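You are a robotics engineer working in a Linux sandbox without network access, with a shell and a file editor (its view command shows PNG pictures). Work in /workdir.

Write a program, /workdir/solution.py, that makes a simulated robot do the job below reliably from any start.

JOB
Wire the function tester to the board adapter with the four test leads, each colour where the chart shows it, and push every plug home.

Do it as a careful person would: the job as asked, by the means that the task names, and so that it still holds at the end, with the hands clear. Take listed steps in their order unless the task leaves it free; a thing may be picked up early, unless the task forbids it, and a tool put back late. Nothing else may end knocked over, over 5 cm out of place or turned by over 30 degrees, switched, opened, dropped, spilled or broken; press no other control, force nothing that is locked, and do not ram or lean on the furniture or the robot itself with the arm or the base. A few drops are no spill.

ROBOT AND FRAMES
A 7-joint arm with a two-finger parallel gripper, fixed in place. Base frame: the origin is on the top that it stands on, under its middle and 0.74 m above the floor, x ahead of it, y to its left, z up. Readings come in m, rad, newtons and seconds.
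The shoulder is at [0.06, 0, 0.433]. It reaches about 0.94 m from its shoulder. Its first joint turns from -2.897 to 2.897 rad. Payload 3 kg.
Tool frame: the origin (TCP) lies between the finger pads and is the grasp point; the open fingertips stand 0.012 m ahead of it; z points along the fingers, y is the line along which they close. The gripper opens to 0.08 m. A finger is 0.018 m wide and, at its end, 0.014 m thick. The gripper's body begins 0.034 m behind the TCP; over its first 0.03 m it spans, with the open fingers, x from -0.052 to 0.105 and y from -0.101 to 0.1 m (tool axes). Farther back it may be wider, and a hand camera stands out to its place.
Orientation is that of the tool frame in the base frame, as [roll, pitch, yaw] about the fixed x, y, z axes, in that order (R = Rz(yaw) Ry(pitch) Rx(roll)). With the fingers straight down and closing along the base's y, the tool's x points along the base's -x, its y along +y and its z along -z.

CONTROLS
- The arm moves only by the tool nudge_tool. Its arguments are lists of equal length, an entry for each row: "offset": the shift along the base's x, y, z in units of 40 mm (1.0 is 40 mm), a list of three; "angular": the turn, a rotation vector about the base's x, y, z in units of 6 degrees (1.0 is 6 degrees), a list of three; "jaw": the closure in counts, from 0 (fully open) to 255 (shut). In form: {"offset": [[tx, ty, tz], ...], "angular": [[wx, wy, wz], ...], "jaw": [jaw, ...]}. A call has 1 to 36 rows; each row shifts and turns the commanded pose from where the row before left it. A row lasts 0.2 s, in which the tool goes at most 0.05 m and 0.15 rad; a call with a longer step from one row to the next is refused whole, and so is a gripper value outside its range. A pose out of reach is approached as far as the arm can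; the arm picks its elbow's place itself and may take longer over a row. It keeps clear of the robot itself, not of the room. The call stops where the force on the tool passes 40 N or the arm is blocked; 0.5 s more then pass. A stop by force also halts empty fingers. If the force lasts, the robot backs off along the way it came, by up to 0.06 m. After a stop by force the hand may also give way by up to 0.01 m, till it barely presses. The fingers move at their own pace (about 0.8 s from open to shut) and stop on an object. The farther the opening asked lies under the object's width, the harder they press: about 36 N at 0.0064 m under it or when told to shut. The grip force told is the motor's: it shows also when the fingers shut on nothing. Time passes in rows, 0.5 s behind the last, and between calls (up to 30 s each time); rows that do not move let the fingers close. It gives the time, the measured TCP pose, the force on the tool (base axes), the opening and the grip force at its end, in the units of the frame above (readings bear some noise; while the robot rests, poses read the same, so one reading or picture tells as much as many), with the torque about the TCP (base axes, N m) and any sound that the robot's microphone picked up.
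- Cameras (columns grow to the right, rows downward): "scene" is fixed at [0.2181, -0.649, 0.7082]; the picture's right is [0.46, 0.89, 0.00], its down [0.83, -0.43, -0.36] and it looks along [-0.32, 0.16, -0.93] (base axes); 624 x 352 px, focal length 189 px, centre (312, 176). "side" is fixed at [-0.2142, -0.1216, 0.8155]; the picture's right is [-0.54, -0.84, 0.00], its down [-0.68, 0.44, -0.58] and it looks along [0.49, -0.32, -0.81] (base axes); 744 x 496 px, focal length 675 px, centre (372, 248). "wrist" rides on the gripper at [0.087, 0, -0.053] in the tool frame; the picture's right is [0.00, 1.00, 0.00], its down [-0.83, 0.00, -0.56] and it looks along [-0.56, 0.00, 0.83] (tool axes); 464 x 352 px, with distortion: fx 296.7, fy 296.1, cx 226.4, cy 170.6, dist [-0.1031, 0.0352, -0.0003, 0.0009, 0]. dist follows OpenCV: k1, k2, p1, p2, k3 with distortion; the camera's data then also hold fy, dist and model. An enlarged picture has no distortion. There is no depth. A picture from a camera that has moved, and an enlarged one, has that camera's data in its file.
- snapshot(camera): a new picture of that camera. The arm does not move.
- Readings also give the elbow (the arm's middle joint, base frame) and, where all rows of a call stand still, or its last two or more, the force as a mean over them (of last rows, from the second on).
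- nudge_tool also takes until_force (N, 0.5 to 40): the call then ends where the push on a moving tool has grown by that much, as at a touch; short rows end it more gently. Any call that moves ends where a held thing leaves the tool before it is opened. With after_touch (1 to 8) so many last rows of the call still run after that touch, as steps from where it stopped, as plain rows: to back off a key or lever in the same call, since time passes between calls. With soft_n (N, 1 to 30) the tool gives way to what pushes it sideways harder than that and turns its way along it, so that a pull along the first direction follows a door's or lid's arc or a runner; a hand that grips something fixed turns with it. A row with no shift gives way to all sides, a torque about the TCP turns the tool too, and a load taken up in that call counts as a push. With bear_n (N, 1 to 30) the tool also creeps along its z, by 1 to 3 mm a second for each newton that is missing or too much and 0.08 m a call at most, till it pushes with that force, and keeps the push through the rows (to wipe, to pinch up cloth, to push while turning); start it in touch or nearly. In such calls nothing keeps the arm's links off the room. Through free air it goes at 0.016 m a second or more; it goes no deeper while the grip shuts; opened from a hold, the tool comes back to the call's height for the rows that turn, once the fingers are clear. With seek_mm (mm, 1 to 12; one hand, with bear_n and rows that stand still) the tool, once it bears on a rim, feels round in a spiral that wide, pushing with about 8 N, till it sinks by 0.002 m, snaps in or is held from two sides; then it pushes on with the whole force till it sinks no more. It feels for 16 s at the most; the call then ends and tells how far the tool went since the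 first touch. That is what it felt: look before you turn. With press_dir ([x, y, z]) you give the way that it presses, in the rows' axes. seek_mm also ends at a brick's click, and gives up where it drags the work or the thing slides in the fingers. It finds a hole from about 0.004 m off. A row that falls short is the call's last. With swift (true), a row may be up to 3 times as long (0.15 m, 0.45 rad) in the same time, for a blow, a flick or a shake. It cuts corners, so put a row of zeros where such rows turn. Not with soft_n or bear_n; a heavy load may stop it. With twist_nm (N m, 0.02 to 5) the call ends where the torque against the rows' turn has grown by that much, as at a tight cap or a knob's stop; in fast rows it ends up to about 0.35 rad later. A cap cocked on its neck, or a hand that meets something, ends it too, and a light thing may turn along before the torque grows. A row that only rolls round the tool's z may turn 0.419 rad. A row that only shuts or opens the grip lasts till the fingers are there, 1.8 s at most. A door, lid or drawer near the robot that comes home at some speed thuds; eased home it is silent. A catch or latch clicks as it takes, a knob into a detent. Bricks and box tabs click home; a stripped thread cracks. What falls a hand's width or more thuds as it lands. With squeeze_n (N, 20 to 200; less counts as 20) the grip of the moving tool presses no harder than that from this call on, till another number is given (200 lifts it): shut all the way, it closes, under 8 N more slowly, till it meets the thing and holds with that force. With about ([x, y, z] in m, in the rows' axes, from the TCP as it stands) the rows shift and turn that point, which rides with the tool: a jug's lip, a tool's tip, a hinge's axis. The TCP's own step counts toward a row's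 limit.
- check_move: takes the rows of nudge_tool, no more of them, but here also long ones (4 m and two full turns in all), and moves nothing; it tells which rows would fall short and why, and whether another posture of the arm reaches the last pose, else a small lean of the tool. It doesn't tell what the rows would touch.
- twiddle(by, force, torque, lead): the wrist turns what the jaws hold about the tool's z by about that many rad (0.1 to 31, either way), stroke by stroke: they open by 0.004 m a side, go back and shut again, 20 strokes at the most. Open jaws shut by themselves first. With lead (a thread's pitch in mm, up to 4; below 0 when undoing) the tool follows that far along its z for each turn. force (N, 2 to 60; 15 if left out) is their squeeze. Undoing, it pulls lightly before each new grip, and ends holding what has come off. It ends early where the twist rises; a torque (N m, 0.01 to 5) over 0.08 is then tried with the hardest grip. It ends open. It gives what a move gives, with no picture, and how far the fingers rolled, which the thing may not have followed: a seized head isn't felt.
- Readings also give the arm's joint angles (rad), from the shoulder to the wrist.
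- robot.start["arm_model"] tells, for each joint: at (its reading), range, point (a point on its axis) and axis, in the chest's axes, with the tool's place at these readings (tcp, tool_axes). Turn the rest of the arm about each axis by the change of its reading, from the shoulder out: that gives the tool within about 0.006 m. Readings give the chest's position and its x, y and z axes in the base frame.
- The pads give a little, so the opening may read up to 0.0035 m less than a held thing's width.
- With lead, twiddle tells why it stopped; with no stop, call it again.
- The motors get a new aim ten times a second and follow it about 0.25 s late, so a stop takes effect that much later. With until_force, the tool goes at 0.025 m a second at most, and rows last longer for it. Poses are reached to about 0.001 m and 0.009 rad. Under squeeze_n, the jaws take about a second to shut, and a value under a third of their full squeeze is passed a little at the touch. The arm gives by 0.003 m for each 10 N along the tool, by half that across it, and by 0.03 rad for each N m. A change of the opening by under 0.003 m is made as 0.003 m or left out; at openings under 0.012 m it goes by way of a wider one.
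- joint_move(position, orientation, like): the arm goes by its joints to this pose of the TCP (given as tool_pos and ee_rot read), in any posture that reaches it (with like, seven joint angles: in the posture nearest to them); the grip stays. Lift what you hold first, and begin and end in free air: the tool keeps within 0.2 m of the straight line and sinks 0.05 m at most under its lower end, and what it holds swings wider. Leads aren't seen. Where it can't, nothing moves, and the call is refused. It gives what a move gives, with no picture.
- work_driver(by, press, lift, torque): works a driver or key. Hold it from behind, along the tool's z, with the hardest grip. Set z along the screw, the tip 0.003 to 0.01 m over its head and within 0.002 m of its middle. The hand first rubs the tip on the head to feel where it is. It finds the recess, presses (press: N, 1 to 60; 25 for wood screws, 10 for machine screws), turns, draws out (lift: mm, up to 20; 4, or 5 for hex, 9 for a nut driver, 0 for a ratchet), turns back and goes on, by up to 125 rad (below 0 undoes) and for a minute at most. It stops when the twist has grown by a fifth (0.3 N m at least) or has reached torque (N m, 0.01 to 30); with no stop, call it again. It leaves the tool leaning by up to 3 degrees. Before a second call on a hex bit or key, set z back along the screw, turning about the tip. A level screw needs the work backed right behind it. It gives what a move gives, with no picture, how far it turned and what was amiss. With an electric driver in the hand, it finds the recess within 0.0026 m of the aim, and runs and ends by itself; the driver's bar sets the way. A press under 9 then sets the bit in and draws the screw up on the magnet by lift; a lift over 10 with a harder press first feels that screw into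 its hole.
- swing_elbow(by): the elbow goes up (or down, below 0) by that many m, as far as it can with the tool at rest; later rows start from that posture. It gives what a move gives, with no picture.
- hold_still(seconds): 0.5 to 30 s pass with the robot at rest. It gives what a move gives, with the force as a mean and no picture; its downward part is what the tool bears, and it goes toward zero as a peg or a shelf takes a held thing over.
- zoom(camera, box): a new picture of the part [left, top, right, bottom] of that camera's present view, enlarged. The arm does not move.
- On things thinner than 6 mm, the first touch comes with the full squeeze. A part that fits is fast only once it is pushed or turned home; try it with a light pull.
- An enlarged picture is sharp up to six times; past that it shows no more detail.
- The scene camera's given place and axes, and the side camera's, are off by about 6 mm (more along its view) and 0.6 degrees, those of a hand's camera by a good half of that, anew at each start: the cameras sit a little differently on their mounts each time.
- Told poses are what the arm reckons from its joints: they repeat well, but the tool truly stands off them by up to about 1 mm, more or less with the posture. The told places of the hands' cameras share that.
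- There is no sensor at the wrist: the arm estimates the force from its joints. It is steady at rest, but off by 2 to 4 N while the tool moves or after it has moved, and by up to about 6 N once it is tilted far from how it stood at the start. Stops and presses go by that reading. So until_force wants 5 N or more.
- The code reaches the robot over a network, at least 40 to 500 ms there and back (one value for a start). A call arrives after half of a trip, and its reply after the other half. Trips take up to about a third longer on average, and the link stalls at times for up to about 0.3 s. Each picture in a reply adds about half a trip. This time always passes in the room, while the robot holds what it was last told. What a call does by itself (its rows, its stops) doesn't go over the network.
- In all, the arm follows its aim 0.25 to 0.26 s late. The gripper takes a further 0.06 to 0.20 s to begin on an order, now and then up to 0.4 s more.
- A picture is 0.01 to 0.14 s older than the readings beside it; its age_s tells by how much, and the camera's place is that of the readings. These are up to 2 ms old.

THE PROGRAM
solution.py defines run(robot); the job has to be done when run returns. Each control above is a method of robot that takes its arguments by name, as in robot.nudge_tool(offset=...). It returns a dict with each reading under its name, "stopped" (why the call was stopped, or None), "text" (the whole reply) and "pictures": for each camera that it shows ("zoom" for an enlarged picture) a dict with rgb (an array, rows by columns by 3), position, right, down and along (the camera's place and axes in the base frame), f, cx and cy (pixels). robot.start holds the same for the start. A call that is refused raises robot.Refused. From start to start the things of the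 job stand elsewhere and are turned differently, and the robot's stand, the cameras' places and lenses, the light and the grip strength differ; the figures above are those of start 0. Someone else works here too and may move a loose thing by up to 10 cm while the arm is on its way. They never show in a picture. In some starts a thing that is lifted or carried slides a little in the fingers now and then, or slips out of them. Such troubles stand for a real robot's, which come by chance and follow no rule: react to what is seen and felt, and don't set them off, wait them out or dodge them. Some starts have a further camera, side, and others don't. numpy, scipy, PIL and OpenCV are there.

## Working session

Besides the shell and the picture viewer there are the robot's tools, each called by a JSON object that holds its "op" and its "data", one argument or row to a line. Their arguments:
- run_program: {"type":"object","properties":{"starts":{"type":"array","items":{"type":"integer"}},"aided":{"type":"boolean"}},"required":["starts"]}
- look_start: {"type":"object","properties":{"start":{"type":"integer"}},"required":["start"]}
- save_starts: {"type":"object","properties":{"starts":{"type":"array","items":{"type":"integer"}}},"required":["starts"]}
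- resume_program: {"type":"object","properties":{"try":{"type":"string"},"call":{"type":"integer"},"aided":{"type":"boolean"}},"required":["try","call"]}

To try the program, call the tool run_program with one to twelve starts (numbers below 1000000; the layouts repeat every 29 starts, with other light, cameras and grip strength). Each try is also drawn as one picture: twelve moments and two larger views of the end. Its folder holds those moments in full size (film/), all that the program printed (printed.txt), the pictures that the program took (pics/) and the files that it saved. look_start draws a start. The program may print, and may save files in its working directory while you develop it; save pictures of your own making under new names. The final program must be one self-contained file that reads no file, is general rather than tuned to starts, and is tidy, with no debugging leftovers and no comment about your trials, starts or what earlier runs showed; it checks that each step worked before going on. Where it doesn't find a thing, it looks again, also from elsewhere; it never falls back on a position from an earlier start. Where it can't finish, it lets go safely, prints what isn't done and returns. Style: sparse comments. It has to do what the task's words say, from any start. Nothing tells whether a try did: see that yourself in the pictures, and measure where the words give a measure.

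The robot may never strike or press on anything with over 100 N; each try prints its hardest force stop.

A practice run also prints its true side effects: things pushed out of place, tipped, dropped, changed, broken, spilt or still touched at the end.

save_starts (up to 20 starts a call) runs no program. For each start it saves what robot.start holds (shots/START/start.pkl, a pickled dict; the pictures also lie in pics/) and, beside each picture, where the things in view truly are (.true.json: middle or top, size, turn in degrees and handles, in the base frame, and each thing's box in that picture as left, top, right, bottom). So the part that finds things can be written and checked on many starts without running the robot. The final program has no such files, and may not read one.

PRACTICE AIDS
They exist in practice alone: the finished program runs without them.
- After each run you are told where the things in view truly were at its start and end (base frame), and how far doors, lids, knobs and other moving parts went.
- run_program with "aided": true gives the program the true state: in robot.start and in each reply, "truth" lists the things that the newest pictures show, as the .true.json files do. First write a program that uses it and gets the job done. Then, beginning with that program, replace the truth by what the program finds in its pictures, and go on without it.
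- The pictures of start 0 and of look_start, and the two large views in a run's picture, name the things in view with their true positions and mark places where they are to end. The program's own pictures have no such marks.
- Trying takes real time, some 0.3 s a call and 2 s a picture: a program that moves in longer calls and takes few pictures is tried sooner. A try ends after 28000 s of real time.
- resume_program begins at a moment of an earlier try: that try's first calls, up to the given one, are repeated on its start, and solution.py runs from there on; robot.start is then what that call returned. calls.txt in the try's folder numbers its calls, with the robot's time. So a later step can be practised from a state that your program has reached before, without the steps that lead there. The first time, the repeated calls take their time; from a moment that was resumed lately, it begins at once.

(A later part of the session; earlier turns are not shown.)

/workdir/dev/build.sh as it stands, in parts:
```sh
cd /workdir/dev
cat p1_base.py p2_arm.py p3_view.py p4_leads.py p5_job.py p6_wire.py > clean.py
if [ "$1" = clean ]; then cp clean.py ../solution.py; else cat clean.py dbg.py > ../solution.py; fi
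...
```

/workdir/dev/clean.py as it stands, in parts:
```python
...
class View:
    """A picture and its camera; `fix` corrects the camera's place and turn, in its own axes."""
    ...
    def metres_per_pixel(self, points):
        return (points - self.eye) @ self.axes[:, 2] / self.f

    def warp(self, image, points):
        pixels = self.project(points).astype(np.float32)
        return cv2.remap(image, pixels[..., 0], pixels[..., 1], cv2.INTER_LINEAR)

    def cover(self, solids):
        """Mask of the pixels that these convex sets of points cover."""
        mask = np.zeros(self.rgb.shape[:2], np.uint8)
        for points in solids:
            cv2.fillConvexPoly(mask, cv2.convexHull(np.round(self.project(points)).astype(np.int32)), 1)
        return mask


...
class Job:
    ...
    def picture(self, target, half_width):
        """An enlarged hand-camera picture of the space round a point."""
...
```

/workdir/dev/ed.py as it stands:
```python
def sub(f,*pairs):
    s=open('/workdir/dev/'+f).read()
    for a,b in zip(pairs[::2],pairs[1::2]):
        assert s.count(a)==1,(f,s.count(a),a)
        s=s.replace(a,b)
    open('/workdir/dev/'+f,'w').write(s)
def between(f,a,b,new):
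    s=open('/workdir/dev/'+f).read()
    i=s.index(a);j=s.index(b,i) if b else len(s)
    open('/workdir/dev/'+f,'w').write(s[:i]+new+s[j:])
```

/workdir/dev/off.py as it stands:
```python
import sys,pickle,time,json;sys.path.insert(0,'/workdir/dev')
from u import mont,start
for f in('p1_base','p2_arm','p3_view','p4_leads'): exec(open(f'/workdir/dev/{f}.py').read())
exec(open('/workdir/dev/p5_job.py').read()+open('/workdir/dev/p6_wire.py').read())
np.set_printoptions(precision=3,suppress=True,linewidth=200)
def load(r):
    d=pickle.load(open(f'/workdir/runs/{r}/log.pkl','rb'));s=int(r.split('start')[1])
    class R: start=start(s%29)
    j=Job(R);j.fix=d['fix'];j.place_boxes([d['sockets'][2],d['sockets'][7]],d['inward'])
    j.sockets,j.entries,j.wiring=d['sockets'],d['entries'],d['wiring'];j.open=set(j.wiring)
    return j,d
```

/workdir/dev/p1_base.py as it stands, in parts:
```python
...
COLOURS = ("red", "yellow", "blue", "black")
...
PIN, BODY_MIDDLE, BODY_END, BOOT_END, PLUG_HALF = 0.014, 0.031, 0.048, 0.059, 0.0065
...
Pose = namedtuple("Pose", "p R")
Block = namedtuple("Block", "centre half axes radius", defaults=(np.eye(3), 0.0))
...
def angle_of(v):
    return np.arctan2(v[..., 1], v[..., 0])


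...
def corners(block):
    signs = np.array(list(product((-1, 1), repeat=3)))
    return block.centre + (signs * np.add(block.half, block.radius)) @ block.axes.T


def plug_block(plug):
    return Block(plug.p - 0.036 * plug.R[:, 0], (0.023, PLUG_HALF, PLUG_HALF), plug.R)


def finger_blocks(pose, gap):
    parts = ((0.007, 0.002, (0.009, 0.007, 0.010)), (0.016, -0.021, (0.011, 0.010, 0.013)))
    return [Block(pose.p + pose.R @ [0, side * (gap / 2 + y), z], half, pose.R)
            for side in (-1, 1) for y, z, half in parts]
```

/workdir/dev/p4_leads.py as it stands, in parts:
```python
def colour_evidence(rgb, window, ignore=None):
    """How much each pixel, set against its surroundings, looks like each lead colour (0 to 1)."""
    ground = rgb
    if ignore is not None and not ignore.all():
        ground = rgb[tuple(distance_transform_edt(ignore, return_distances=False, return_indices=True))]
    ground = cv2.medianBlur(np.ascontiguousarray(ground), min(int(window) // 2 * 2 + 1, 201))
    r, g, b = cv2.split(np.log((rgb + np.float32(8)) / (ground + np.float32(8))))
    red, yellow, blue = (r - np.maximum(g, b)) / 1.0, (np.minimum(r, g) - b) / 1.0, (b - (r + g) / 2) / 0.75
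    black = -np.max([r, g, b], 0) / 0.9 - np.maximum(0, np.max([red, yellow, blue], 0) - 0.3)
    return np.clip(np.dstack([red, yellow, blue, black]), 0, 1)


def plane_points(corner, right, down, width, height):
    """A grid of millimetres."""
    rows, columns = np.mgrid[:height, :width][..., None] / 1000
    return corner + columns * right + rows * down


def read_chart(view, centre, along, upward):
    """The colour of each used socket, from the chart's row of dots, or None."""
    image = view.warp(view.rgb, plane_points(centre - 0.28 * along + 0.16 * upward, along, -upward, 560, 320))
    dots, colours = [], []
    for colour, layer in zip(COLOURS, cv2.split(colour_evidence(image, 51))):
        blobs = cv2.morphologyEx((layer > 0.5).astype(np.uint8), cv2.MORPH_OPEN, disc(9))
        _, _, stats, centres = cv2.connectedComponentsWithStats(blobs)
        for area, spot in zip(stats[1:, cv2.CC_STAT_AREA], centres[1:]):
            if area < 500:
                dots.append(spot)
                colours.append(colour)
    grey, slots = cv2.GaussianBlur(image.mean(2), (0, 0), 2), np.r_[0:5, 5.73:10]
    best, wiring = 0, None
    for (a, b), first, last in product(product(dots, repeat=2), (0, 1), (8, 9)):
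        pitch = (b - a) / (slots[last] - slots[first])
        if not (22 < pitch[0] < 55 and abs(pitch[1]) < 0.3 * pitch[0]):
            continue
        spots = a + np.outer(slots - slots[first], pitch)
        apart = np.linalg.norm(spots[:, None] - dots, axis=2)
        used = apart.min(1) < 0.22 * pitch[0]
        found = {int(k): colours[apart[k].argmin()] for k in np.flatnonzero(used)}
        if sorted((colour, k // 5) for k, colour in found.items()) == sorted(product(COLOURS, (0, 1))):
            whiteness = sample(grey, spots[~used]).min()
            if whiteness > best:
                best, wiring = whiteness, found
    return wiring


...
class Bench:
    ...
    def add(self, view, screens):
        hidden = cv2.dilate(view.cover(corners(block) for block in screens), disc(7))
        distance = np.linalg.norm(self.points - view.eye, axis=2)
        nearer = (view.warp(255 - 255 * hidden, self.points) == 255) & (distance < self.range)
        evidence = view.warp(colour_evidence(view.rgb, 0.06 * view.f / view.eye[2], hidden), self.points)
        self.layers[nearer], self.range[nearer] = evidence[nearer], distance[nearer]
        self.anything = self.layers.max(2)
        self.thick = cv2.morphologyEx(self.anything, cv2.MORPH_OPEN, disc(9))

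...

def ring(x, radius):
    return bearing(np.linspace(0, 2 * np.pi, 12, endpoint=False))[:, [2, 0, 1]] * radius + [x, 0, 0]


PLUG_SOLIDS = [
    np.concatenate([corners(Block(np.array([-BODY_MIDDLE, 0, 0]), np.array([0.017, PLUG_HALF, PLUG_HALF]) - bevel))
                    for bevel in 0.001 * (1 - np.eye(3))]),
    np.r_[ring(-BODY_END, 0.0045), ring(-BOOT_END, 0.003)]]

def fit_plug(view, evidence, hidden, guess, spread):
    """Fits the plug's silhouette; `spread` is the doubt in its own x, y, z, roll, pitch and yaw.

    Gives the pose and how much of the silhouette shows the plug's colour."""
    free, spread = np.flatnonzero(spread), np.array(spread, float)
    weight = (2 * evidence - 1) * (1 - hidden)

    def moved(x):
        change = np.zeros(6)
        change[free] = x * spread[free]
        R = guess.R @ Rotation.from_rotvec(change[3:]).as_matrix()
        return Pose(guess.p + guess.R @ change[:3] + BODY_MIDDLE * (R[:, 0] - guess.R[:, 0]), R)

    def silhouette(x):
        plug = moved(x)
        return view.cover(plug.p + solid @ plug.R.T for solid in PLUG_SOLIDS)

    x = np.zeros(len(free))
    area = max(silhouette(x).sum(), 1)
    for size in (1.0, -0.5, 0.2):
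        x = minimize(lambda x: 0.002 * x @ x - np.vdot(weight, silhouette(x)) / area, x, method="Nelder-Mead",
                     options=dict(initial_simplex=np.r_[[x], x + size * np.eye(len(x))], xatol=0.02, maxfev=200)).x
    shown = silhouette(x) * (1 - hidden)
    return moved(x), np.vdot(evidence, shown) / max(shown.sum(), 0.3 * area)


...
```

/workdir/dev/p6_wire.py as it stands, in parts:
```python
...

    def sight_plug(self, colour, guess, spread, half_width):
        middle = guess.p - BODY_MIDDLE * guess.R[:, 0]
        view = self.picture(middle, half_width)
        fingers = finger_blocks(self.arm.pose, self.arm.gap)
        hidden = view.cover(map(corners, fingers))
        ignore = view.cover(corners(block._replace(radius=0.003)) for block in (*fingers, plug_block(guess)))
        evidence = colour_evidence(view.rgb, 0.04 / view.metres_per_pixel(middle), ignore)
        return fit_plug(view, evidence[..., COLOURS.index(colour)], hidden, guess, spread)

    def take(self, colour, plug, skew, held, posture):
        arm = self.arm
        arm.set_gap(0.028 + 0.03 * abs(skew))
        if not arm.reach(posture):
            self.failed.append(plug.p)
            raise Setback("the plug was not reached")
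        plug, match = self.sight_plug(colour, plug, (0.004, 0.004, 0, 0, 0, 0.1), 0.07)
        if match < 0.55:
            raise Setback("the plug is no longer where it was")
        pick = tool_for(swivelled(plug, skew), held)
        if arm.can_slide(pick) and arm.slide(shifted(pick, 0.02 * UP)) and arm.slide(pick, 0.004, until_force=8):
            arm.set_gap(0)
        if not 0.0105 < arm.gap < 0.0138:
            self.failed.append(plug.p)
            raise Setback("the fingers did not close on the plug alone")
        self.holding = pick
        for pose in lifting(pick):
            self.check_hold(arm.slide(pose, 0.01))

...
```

{"op": "run_program", "data": {
  "starts": [6],
  "aided": true
}}

```text
start 6: the program ran to its end; ended at 151 s after 134 calls; force stops 0; side effects: none; picture: runs/012_start6/film.png
truly, at the start (base frame, m): red test lead middle [0.635, -0.232, 0.004]; red test plug middle [0.52, -0.135, 0.007], turned 28.0 degrees; red test plug middle [0.617, -0.083, 0.007], turned 28.0 degrees; black test lead middle [0.253, -0.193, 0.003]; black test plug middle [0.171, -0.068, 0.007], turned 12.0 degrees; black test plug middle [0.278, -0.045, 0.007], turned 12.0 degrees; yellow test lead middle [0.702, -0.271, 0.002]; yellow test plug middle [0.603, -0.158, 0.007], turned 20.0 degrees; yellow test plug middle [0.706, -0.12, 0.007], turned 20.0 degrees; blue test lead middle [0.521, -0.167, 0.004]; blue test plug middle [0.415, -0.06, 0.007], turned 24.0 degrees; blue test plug middle [0.516, -0.016, 0.007], turned 24.0 degrees
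truly, at the end (base frame, m): red test lead middle [0.624, -0.164, 0.01]; red test plug middle [0.519, -0.135, 0.007], turned 27.0 degrees; red test plug middle [0.595, 0.025, 0.036], turned 0.0 degrees; black test lead middle [0.253, -0.193, 0.003]; black test plug middle [0.171, -0.068, 0.007], turned 12.0 degrees; black test plug middle [0.278, -0.045, 0.007], turned 12.0 degrees; yellow test lead middle [0.702, -0.271, 0.002]; yellow test plug middle [0.603, -0.158, 0.007], turned 20.0 degrees; yellow test plug middle [0.706, -0.12, 0.007], turned 20.0 degrees; blue test lead middle [0.606, -0.132, 0.013]; blue test plug middle [0.418, -0.059, 0.007], turned 46.0 degrees; blue test plug middle [0.715, 0.024, 0.036], turned 0.0 degrees; wiring chart middle [0.491, 0.262, 0.133], turned 0.0 degrees
0.018 -2 -1.7 [0.3 0.4 1.2] [0.714, 0.014, 0.036] 90 [0.03, 0.043] False 0.048 [-0.08, -0.02, 0.01]
0.018 3 2.1 [ 2.  -1.5  0.4] [0.715, 0.018, 0.036] 90 [0.03, 0.043] False 0.0477 [-0.11, -0.13, -0.07]
0.018 6 4.2 [ 3.1 -4.2 -0.4] [0.715, 0.019, 0.036] 90 [0.03, 0.043] False 0.048 [-0.2, -0.15, -0.07]
0.018 8 6.9 [ 1.3 -2.3  0. ] [0.715, 0.022, 0.036] 90 [0.029, 0.043] False 0.0477 [-0.23, -0.14, 0.01]
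0.018 10 7.8 [ 0.3 -4.7  0.4] [0.715, 0.023, 0.036] 90 [0.029, 0.043] False 0.0479 [-0.27, -0.12, 0.0]
0.018 11 8.2 [ 0.3 -6.5  0.3] [0.715, 0.023, 0.036] 90 [0.029, 0.043] False 0.0479 [-0.28, -0.1, -0.05]
0.018 12 8.3 [ 0.2 -6.9  0.2] [0.715, 0.023, 0.036] 90 [0.029, 0.043] False 0.0479 [-0.29, -0.11, -0.05]
0.018 13 8.4 [ 0.1 -8.2  0. ] [0.715, 0.024, 0.036] 90 [0.029, 0.043] False 0.0482 [-0.31, -0.18, -0.03]
0.018 14 8.8 [ 0.1 -9.7  0.1] [0.715, 0.024, 0.036] 90 [0.029, 0.043] False 0.0482 [-0.34, -0.2, -0.05]
0.018 15 8.9 [  0.2 -10.1  -0.1] [0.715, 0.024, 0.036] 90 [0.029, 0.043] False 0.0482 [-0.35, -0.2, -0.04]
0.018 16 9.5 [  0.2 -11.8  -0.1] [0.715, 0.025, 0.036] 89 [0.029, 0.043] False 0.0481 [-0.35, -0.21, -0.08]
0.0158 -2 -1.8 [-1.  -0.7  0. ] [0.595, 0.013, 0.036] 90 [0.03, 0.043] False 0.0458 [0.04, -0.15, -0.19]
0.0158 3 2.4 [ 0.7 -2.5 -1.4] [0.595, 0.017, 0.036] 90 [0.03, 0.043] False 0.0454 [0.16, -0.22, -0.19]
0.0158 6 4.5 [-0.8 -5.9 -0.3] [0.595, 0.019, 0.036] 90 [0.03, 0.043] False 0.0454 [0.09, -0.29, -0.2]
0.0158 8 7.3 [-0.1 -3.9 -1. ] [0.595, 0.022, 0.036] 90 [0.03, 0.043] False 0.0452 [0.01, -0.22, -0.17]
0.0158 10 8.2 [-0.5 -5.9 -0.6] [0.595, 0.023, 0.036] 90 [0.03, 0.043] False 0.0453 [0.02, -0.19, -0.1]
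0.0158 11 8.3 [-0.7 -6.8 -0.7] [0.595, 0.023, 0.036] 90 [0.03, 0.043] False 0.0453 [0.02, -0.19, -0.09]
0.0158 12 8.7 [-0.7 -8.1 -0.9] [0.595, 0.023, 0.036] 90 [0.03, 0.043] False 0.0454 [0.03, -0.16, -0.1]
0.0158 13 9.1 [-0.8 -9.9 -1.2] [0.595, 0.024, 0.036] 90 [0.03, 0.043] False 0.0457 [0.08, -0.18, -0.13]
0.0158 14 9.3 [ -0.8 -10.5  -1.3] [0.595, 0.024, 0.036] 90 [0.03, 0.043] False 0.0457 [0.07, -0.18, -0.13]
0.0158 15 9.6 [ -0.7 -12.4  -1.3] [0.595, 0.024, 0.036] 90 [0.03, 0.043] False 0.0457 [0.06, -0.18, -0.03]
0.0158 16 10.0 [ -0.8 -14.   -1.4] [0.595, 0.025, 0.036] 90 [0.03, 0.043] False 0.0457 [0.05, -0.22, -0.02]
```

```bash
cd /workdir/dev && python - <<'EOF'
from ed import *
between('p4_leads.py','def colour_evidence','def plane_points','''def surroundings(rgb, window, ignore=None):
    """The picture with small things taken out."""
    if ignore is not None and not ignore.all():
        rgb = rgb[tuple(distance_transform_edt(ignore, return_distances=False, return_indices=True))]
    return cv2.medianBlur(np.ascontiguousarray(rgb), min(int(window) // 2 * 2 + 1, 201)).astype(np.float32)


def colour_evidence(rgb, ground):
    """How much each pixel, set against the ground, looks like each lead colour; a lead gives 1 or more."""
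    r, g, b = cv2.split(np.log((rgb + np.float32(8)) / (ground + 8)))
    red, yellow, blue = r - np.maximum(g, b), np.minimum(r, g) - b, (b - (r + g) / 2) / 0.75
    black = -np.max([r, g, b], 0) / 0.9 - np.maximum(0, np.max([red, yellow, blue], 0) - 0.3)
    return np.maximum(0, np.dstack([red, yellow, blue, black]))


''')
sub('p4_leads.py',"colour_evidence(image, 51)","colour_evidence(image, surroundings(image, 51))",
"        evidence = view.warp(colour_evidence(view.rgb, 0.06 * view.f / view.eye[2], hidden), self.points)\n",
"""        ground = surroundings(view.rgb, 0.06 * view.f / view.eye[2], hidden)
        evidence = view.warp(np.minimum(1, colour_evidence(view.rgb, ground)), self.points)
""",
"for bevel in 0.001 *","for bevel in BEVEL *",
"def ring(","BEVEL = 0.0015\ndef ring(")
between('p4_leads.py','def fit_plug','    def moved(','''def fit_plug(view, colour, guess, spread, screens, nearby=()):
    """Fits the plug's silhouette; `spread` is the doubt in its own x, y, z, roll, pitch and yaw.

    Gives the pose and how much of the silhouette shows the plug's colour."""
    hidden = view.cover(map(corners, screens))
    ignore = view.cover(corners(block._replace(radius=0.003)) for block in (*screens, *nearby, plug_block(guess)))
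    ground = surroundings(view.rgb, 0.04 / view.metres_per_pixel(guess.p), ignore)
    tint = np.median(ground / (ground.mean(2, keepdims=True) + 1), (0, 1))
    evidence = colour_evidence(view.rgb, ground.mean(2, keepdims=True) * tint)[..., COLOURS.index(colour)]
    expected = view.cover([guess.p + PLUG_SOLIDS[0] @ guess.R.T]) > hidden
    if not expected.any():
        return guess, 0.0
    evidence = np.minimum(1, evidence / max(0.7, np.median(evidence[expected])))
    weight = (2 * evidence - 1) * (1 - hidden)
    free, spread = np.flatnonzero(spread), np.array(spread, float)

''')
between('p6_wire.py','    def sight_plug','    def take(','''    def sight_plug(self, colour, guess, spread, half_width):
        view = self.picture(guess.p - BODY_MIDDLE * guess.R[:, 0], half_width)
        return fit_plug(view, colour, guess, spread, finger_blocks(self.arm.pose, self.arm.gap))

''')
EOF
cat > t4.py <<'EOF'
exec(open('/workdir/dev/off.py').read())
D=[load(r) for r in sys.argv[1:]]
np.set_printoptions(precision=1)
def evaluate(kind,show=False):
  E=[]
  for j,d in D:
    for n,e in enumerate(d['log']):
        if kind not in e['stack'] or 'sight_plug' not in e['stack']: continue
        colour,guess,spread,hw=e['args'];guess=Pose(*guess)
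        T=[x for x in e['truth'] or [] if x['name']==colour+' test plug']
        if not T: continue
        x=min(T,key=lambda x:np.linalg.norm(x['centre']-guess.p))
        view=View(e['picture'],e['fix']);j.picture=lambda *a:view;j.arm.pose=Pose(*e['tool']);j.arm.gap=e['gap']
        pl,m=j.sight_plug(colour,guess,spread,hw)
        err=((pl.p-.0295*pl.R[:,0])-x['centre'])@guess.R*1000
        pitch=np.degrees(np.arccos(abs(pl.R[2,0])))-x['tilt'];yaw=(np.degrees(angle_of(pl.R[:,0]))-x['yaw'])%180-90
        E.append([*err,pitch,yaw,m*10])
        if show: print(n,colour,np.array(E[-1]))
  E=np.array(E);print(kind,len(E),'median',np.median(E,0),'std',E.std(0),'maxabs',np.abs(E).max(0),'minmatch',E[:,-1].min())
if __name__=='__main__':
  for bevel,half,r0 in((.001,.0065,.0045),(.002,.0065,.0045),(.003,.0065,.0045),(.002,.0063,.0045),(.002,.0065,.005)):
    PLUG_SOLIDS[0]=np.concatenate([corners(Block(np.array([-BODY_MIDDLE,0,0]),np.array([.017,half,half])-b)) for b in bevel*(1-np.eye(3))])
    PLUG_SOLIDS[1]=np.r_[ring(-BODY_END, r0), ring(-BOOT_END, 0.003)]
    print(bevel,half,r0);evaluate('in_hand');evaluate('take')
EOF
python t4.py 011_start6 011_start0
```

```text
0.001 0.0065 0.0045
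in_hand 14 median [ 2.   0.7 -1.5  0.3 -0.   8.9] std [1.1 0.7 0.7 0.9 0.3 0.2] maxabs [4.1 2.  2.6 1.6 0.8 9.1] minmatch 8.189765151813104
take 20 median [-0.8  0.3 -0.5  0.   0.1  8.9] std [3.3 1.1 0.  0.5 1.8 0.3] maxabs [13.5  3.5  0.5  2.   8.   9.3] minmatch 8.043086496797287
0.002 0.0065 0.0045
in_hand 14 median [ 1.7  0.6 -1.2  1.5 -0.   9. ] std [1.2 0.7 0.6 1.4 0.3 0.3] maxabs [3.6 2.  2.1 3.  0.8 9.2] minmatch 8.329407119534356
take 20 median [-0.6  0.3 -0.5  0.   0.2  9.1] std [3.1 1.1 0.  0.5 1.7 0.3] maxabs [12.9  3.5  0.5  2.   7.7  9.4] minmatch 8.271271306818182
0.003 0.0065 0.0045
in_hand 14 median [ 1.6  0.5 -1.6  6.3 -0.   8.9] std [1.5 0.7 0.7 2.4 0.3 0.2] maxabs [4.4 2.1 2.9 8.6 0.9 9.1] minmatch 8.239696580661324
take 20 median [-0.3  0.2 -0.5  0.   0.2  9.2] std [3.3 1.2 0.  0.5 1.5 0.3] maxabs [13.3  3.7  0.5  2.   6.5  9.5] minmatch 8.477694358331256
0.002 0.0063 0.0045
in_hand 14 median [ 1.   0.5 -0.8  2.1 -0.   9. ] std [1.  0.7 0.6 1.5 0.3 0.2] maxabs [3.  1.9 2.  3.8 0.8 9.2] minmatch 8.332890777550647
take 20 median [-0.5  0.3 -0.5  0.   0.3  9.2] std [3.2 1.2 0.  0.5 1.6 0.3] maxabs [13.3  3.6  0.5  2.   6.8  9.6] minmatch 8.40985407921014
0.002 0.0065 0.005
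in_hand 14 median [ 1.5  0.6 -1.1  1.3 -0.   9. ] std [1.1 0.7 0.6 1.1 0.3 0.3] maxabs [3.7 2.  2.3 3.4 0.8 9.2] minmatch 8.246242092535951
take 20 median [-0.4  0.2 -0.5  0.   0.2  9. ] std [3.2 1.1 0.  0.5 1.8 0.3] maxabs [13.5  3.4  0.5  2.   8.1  9.4] minmatch 8.26967422144989
```

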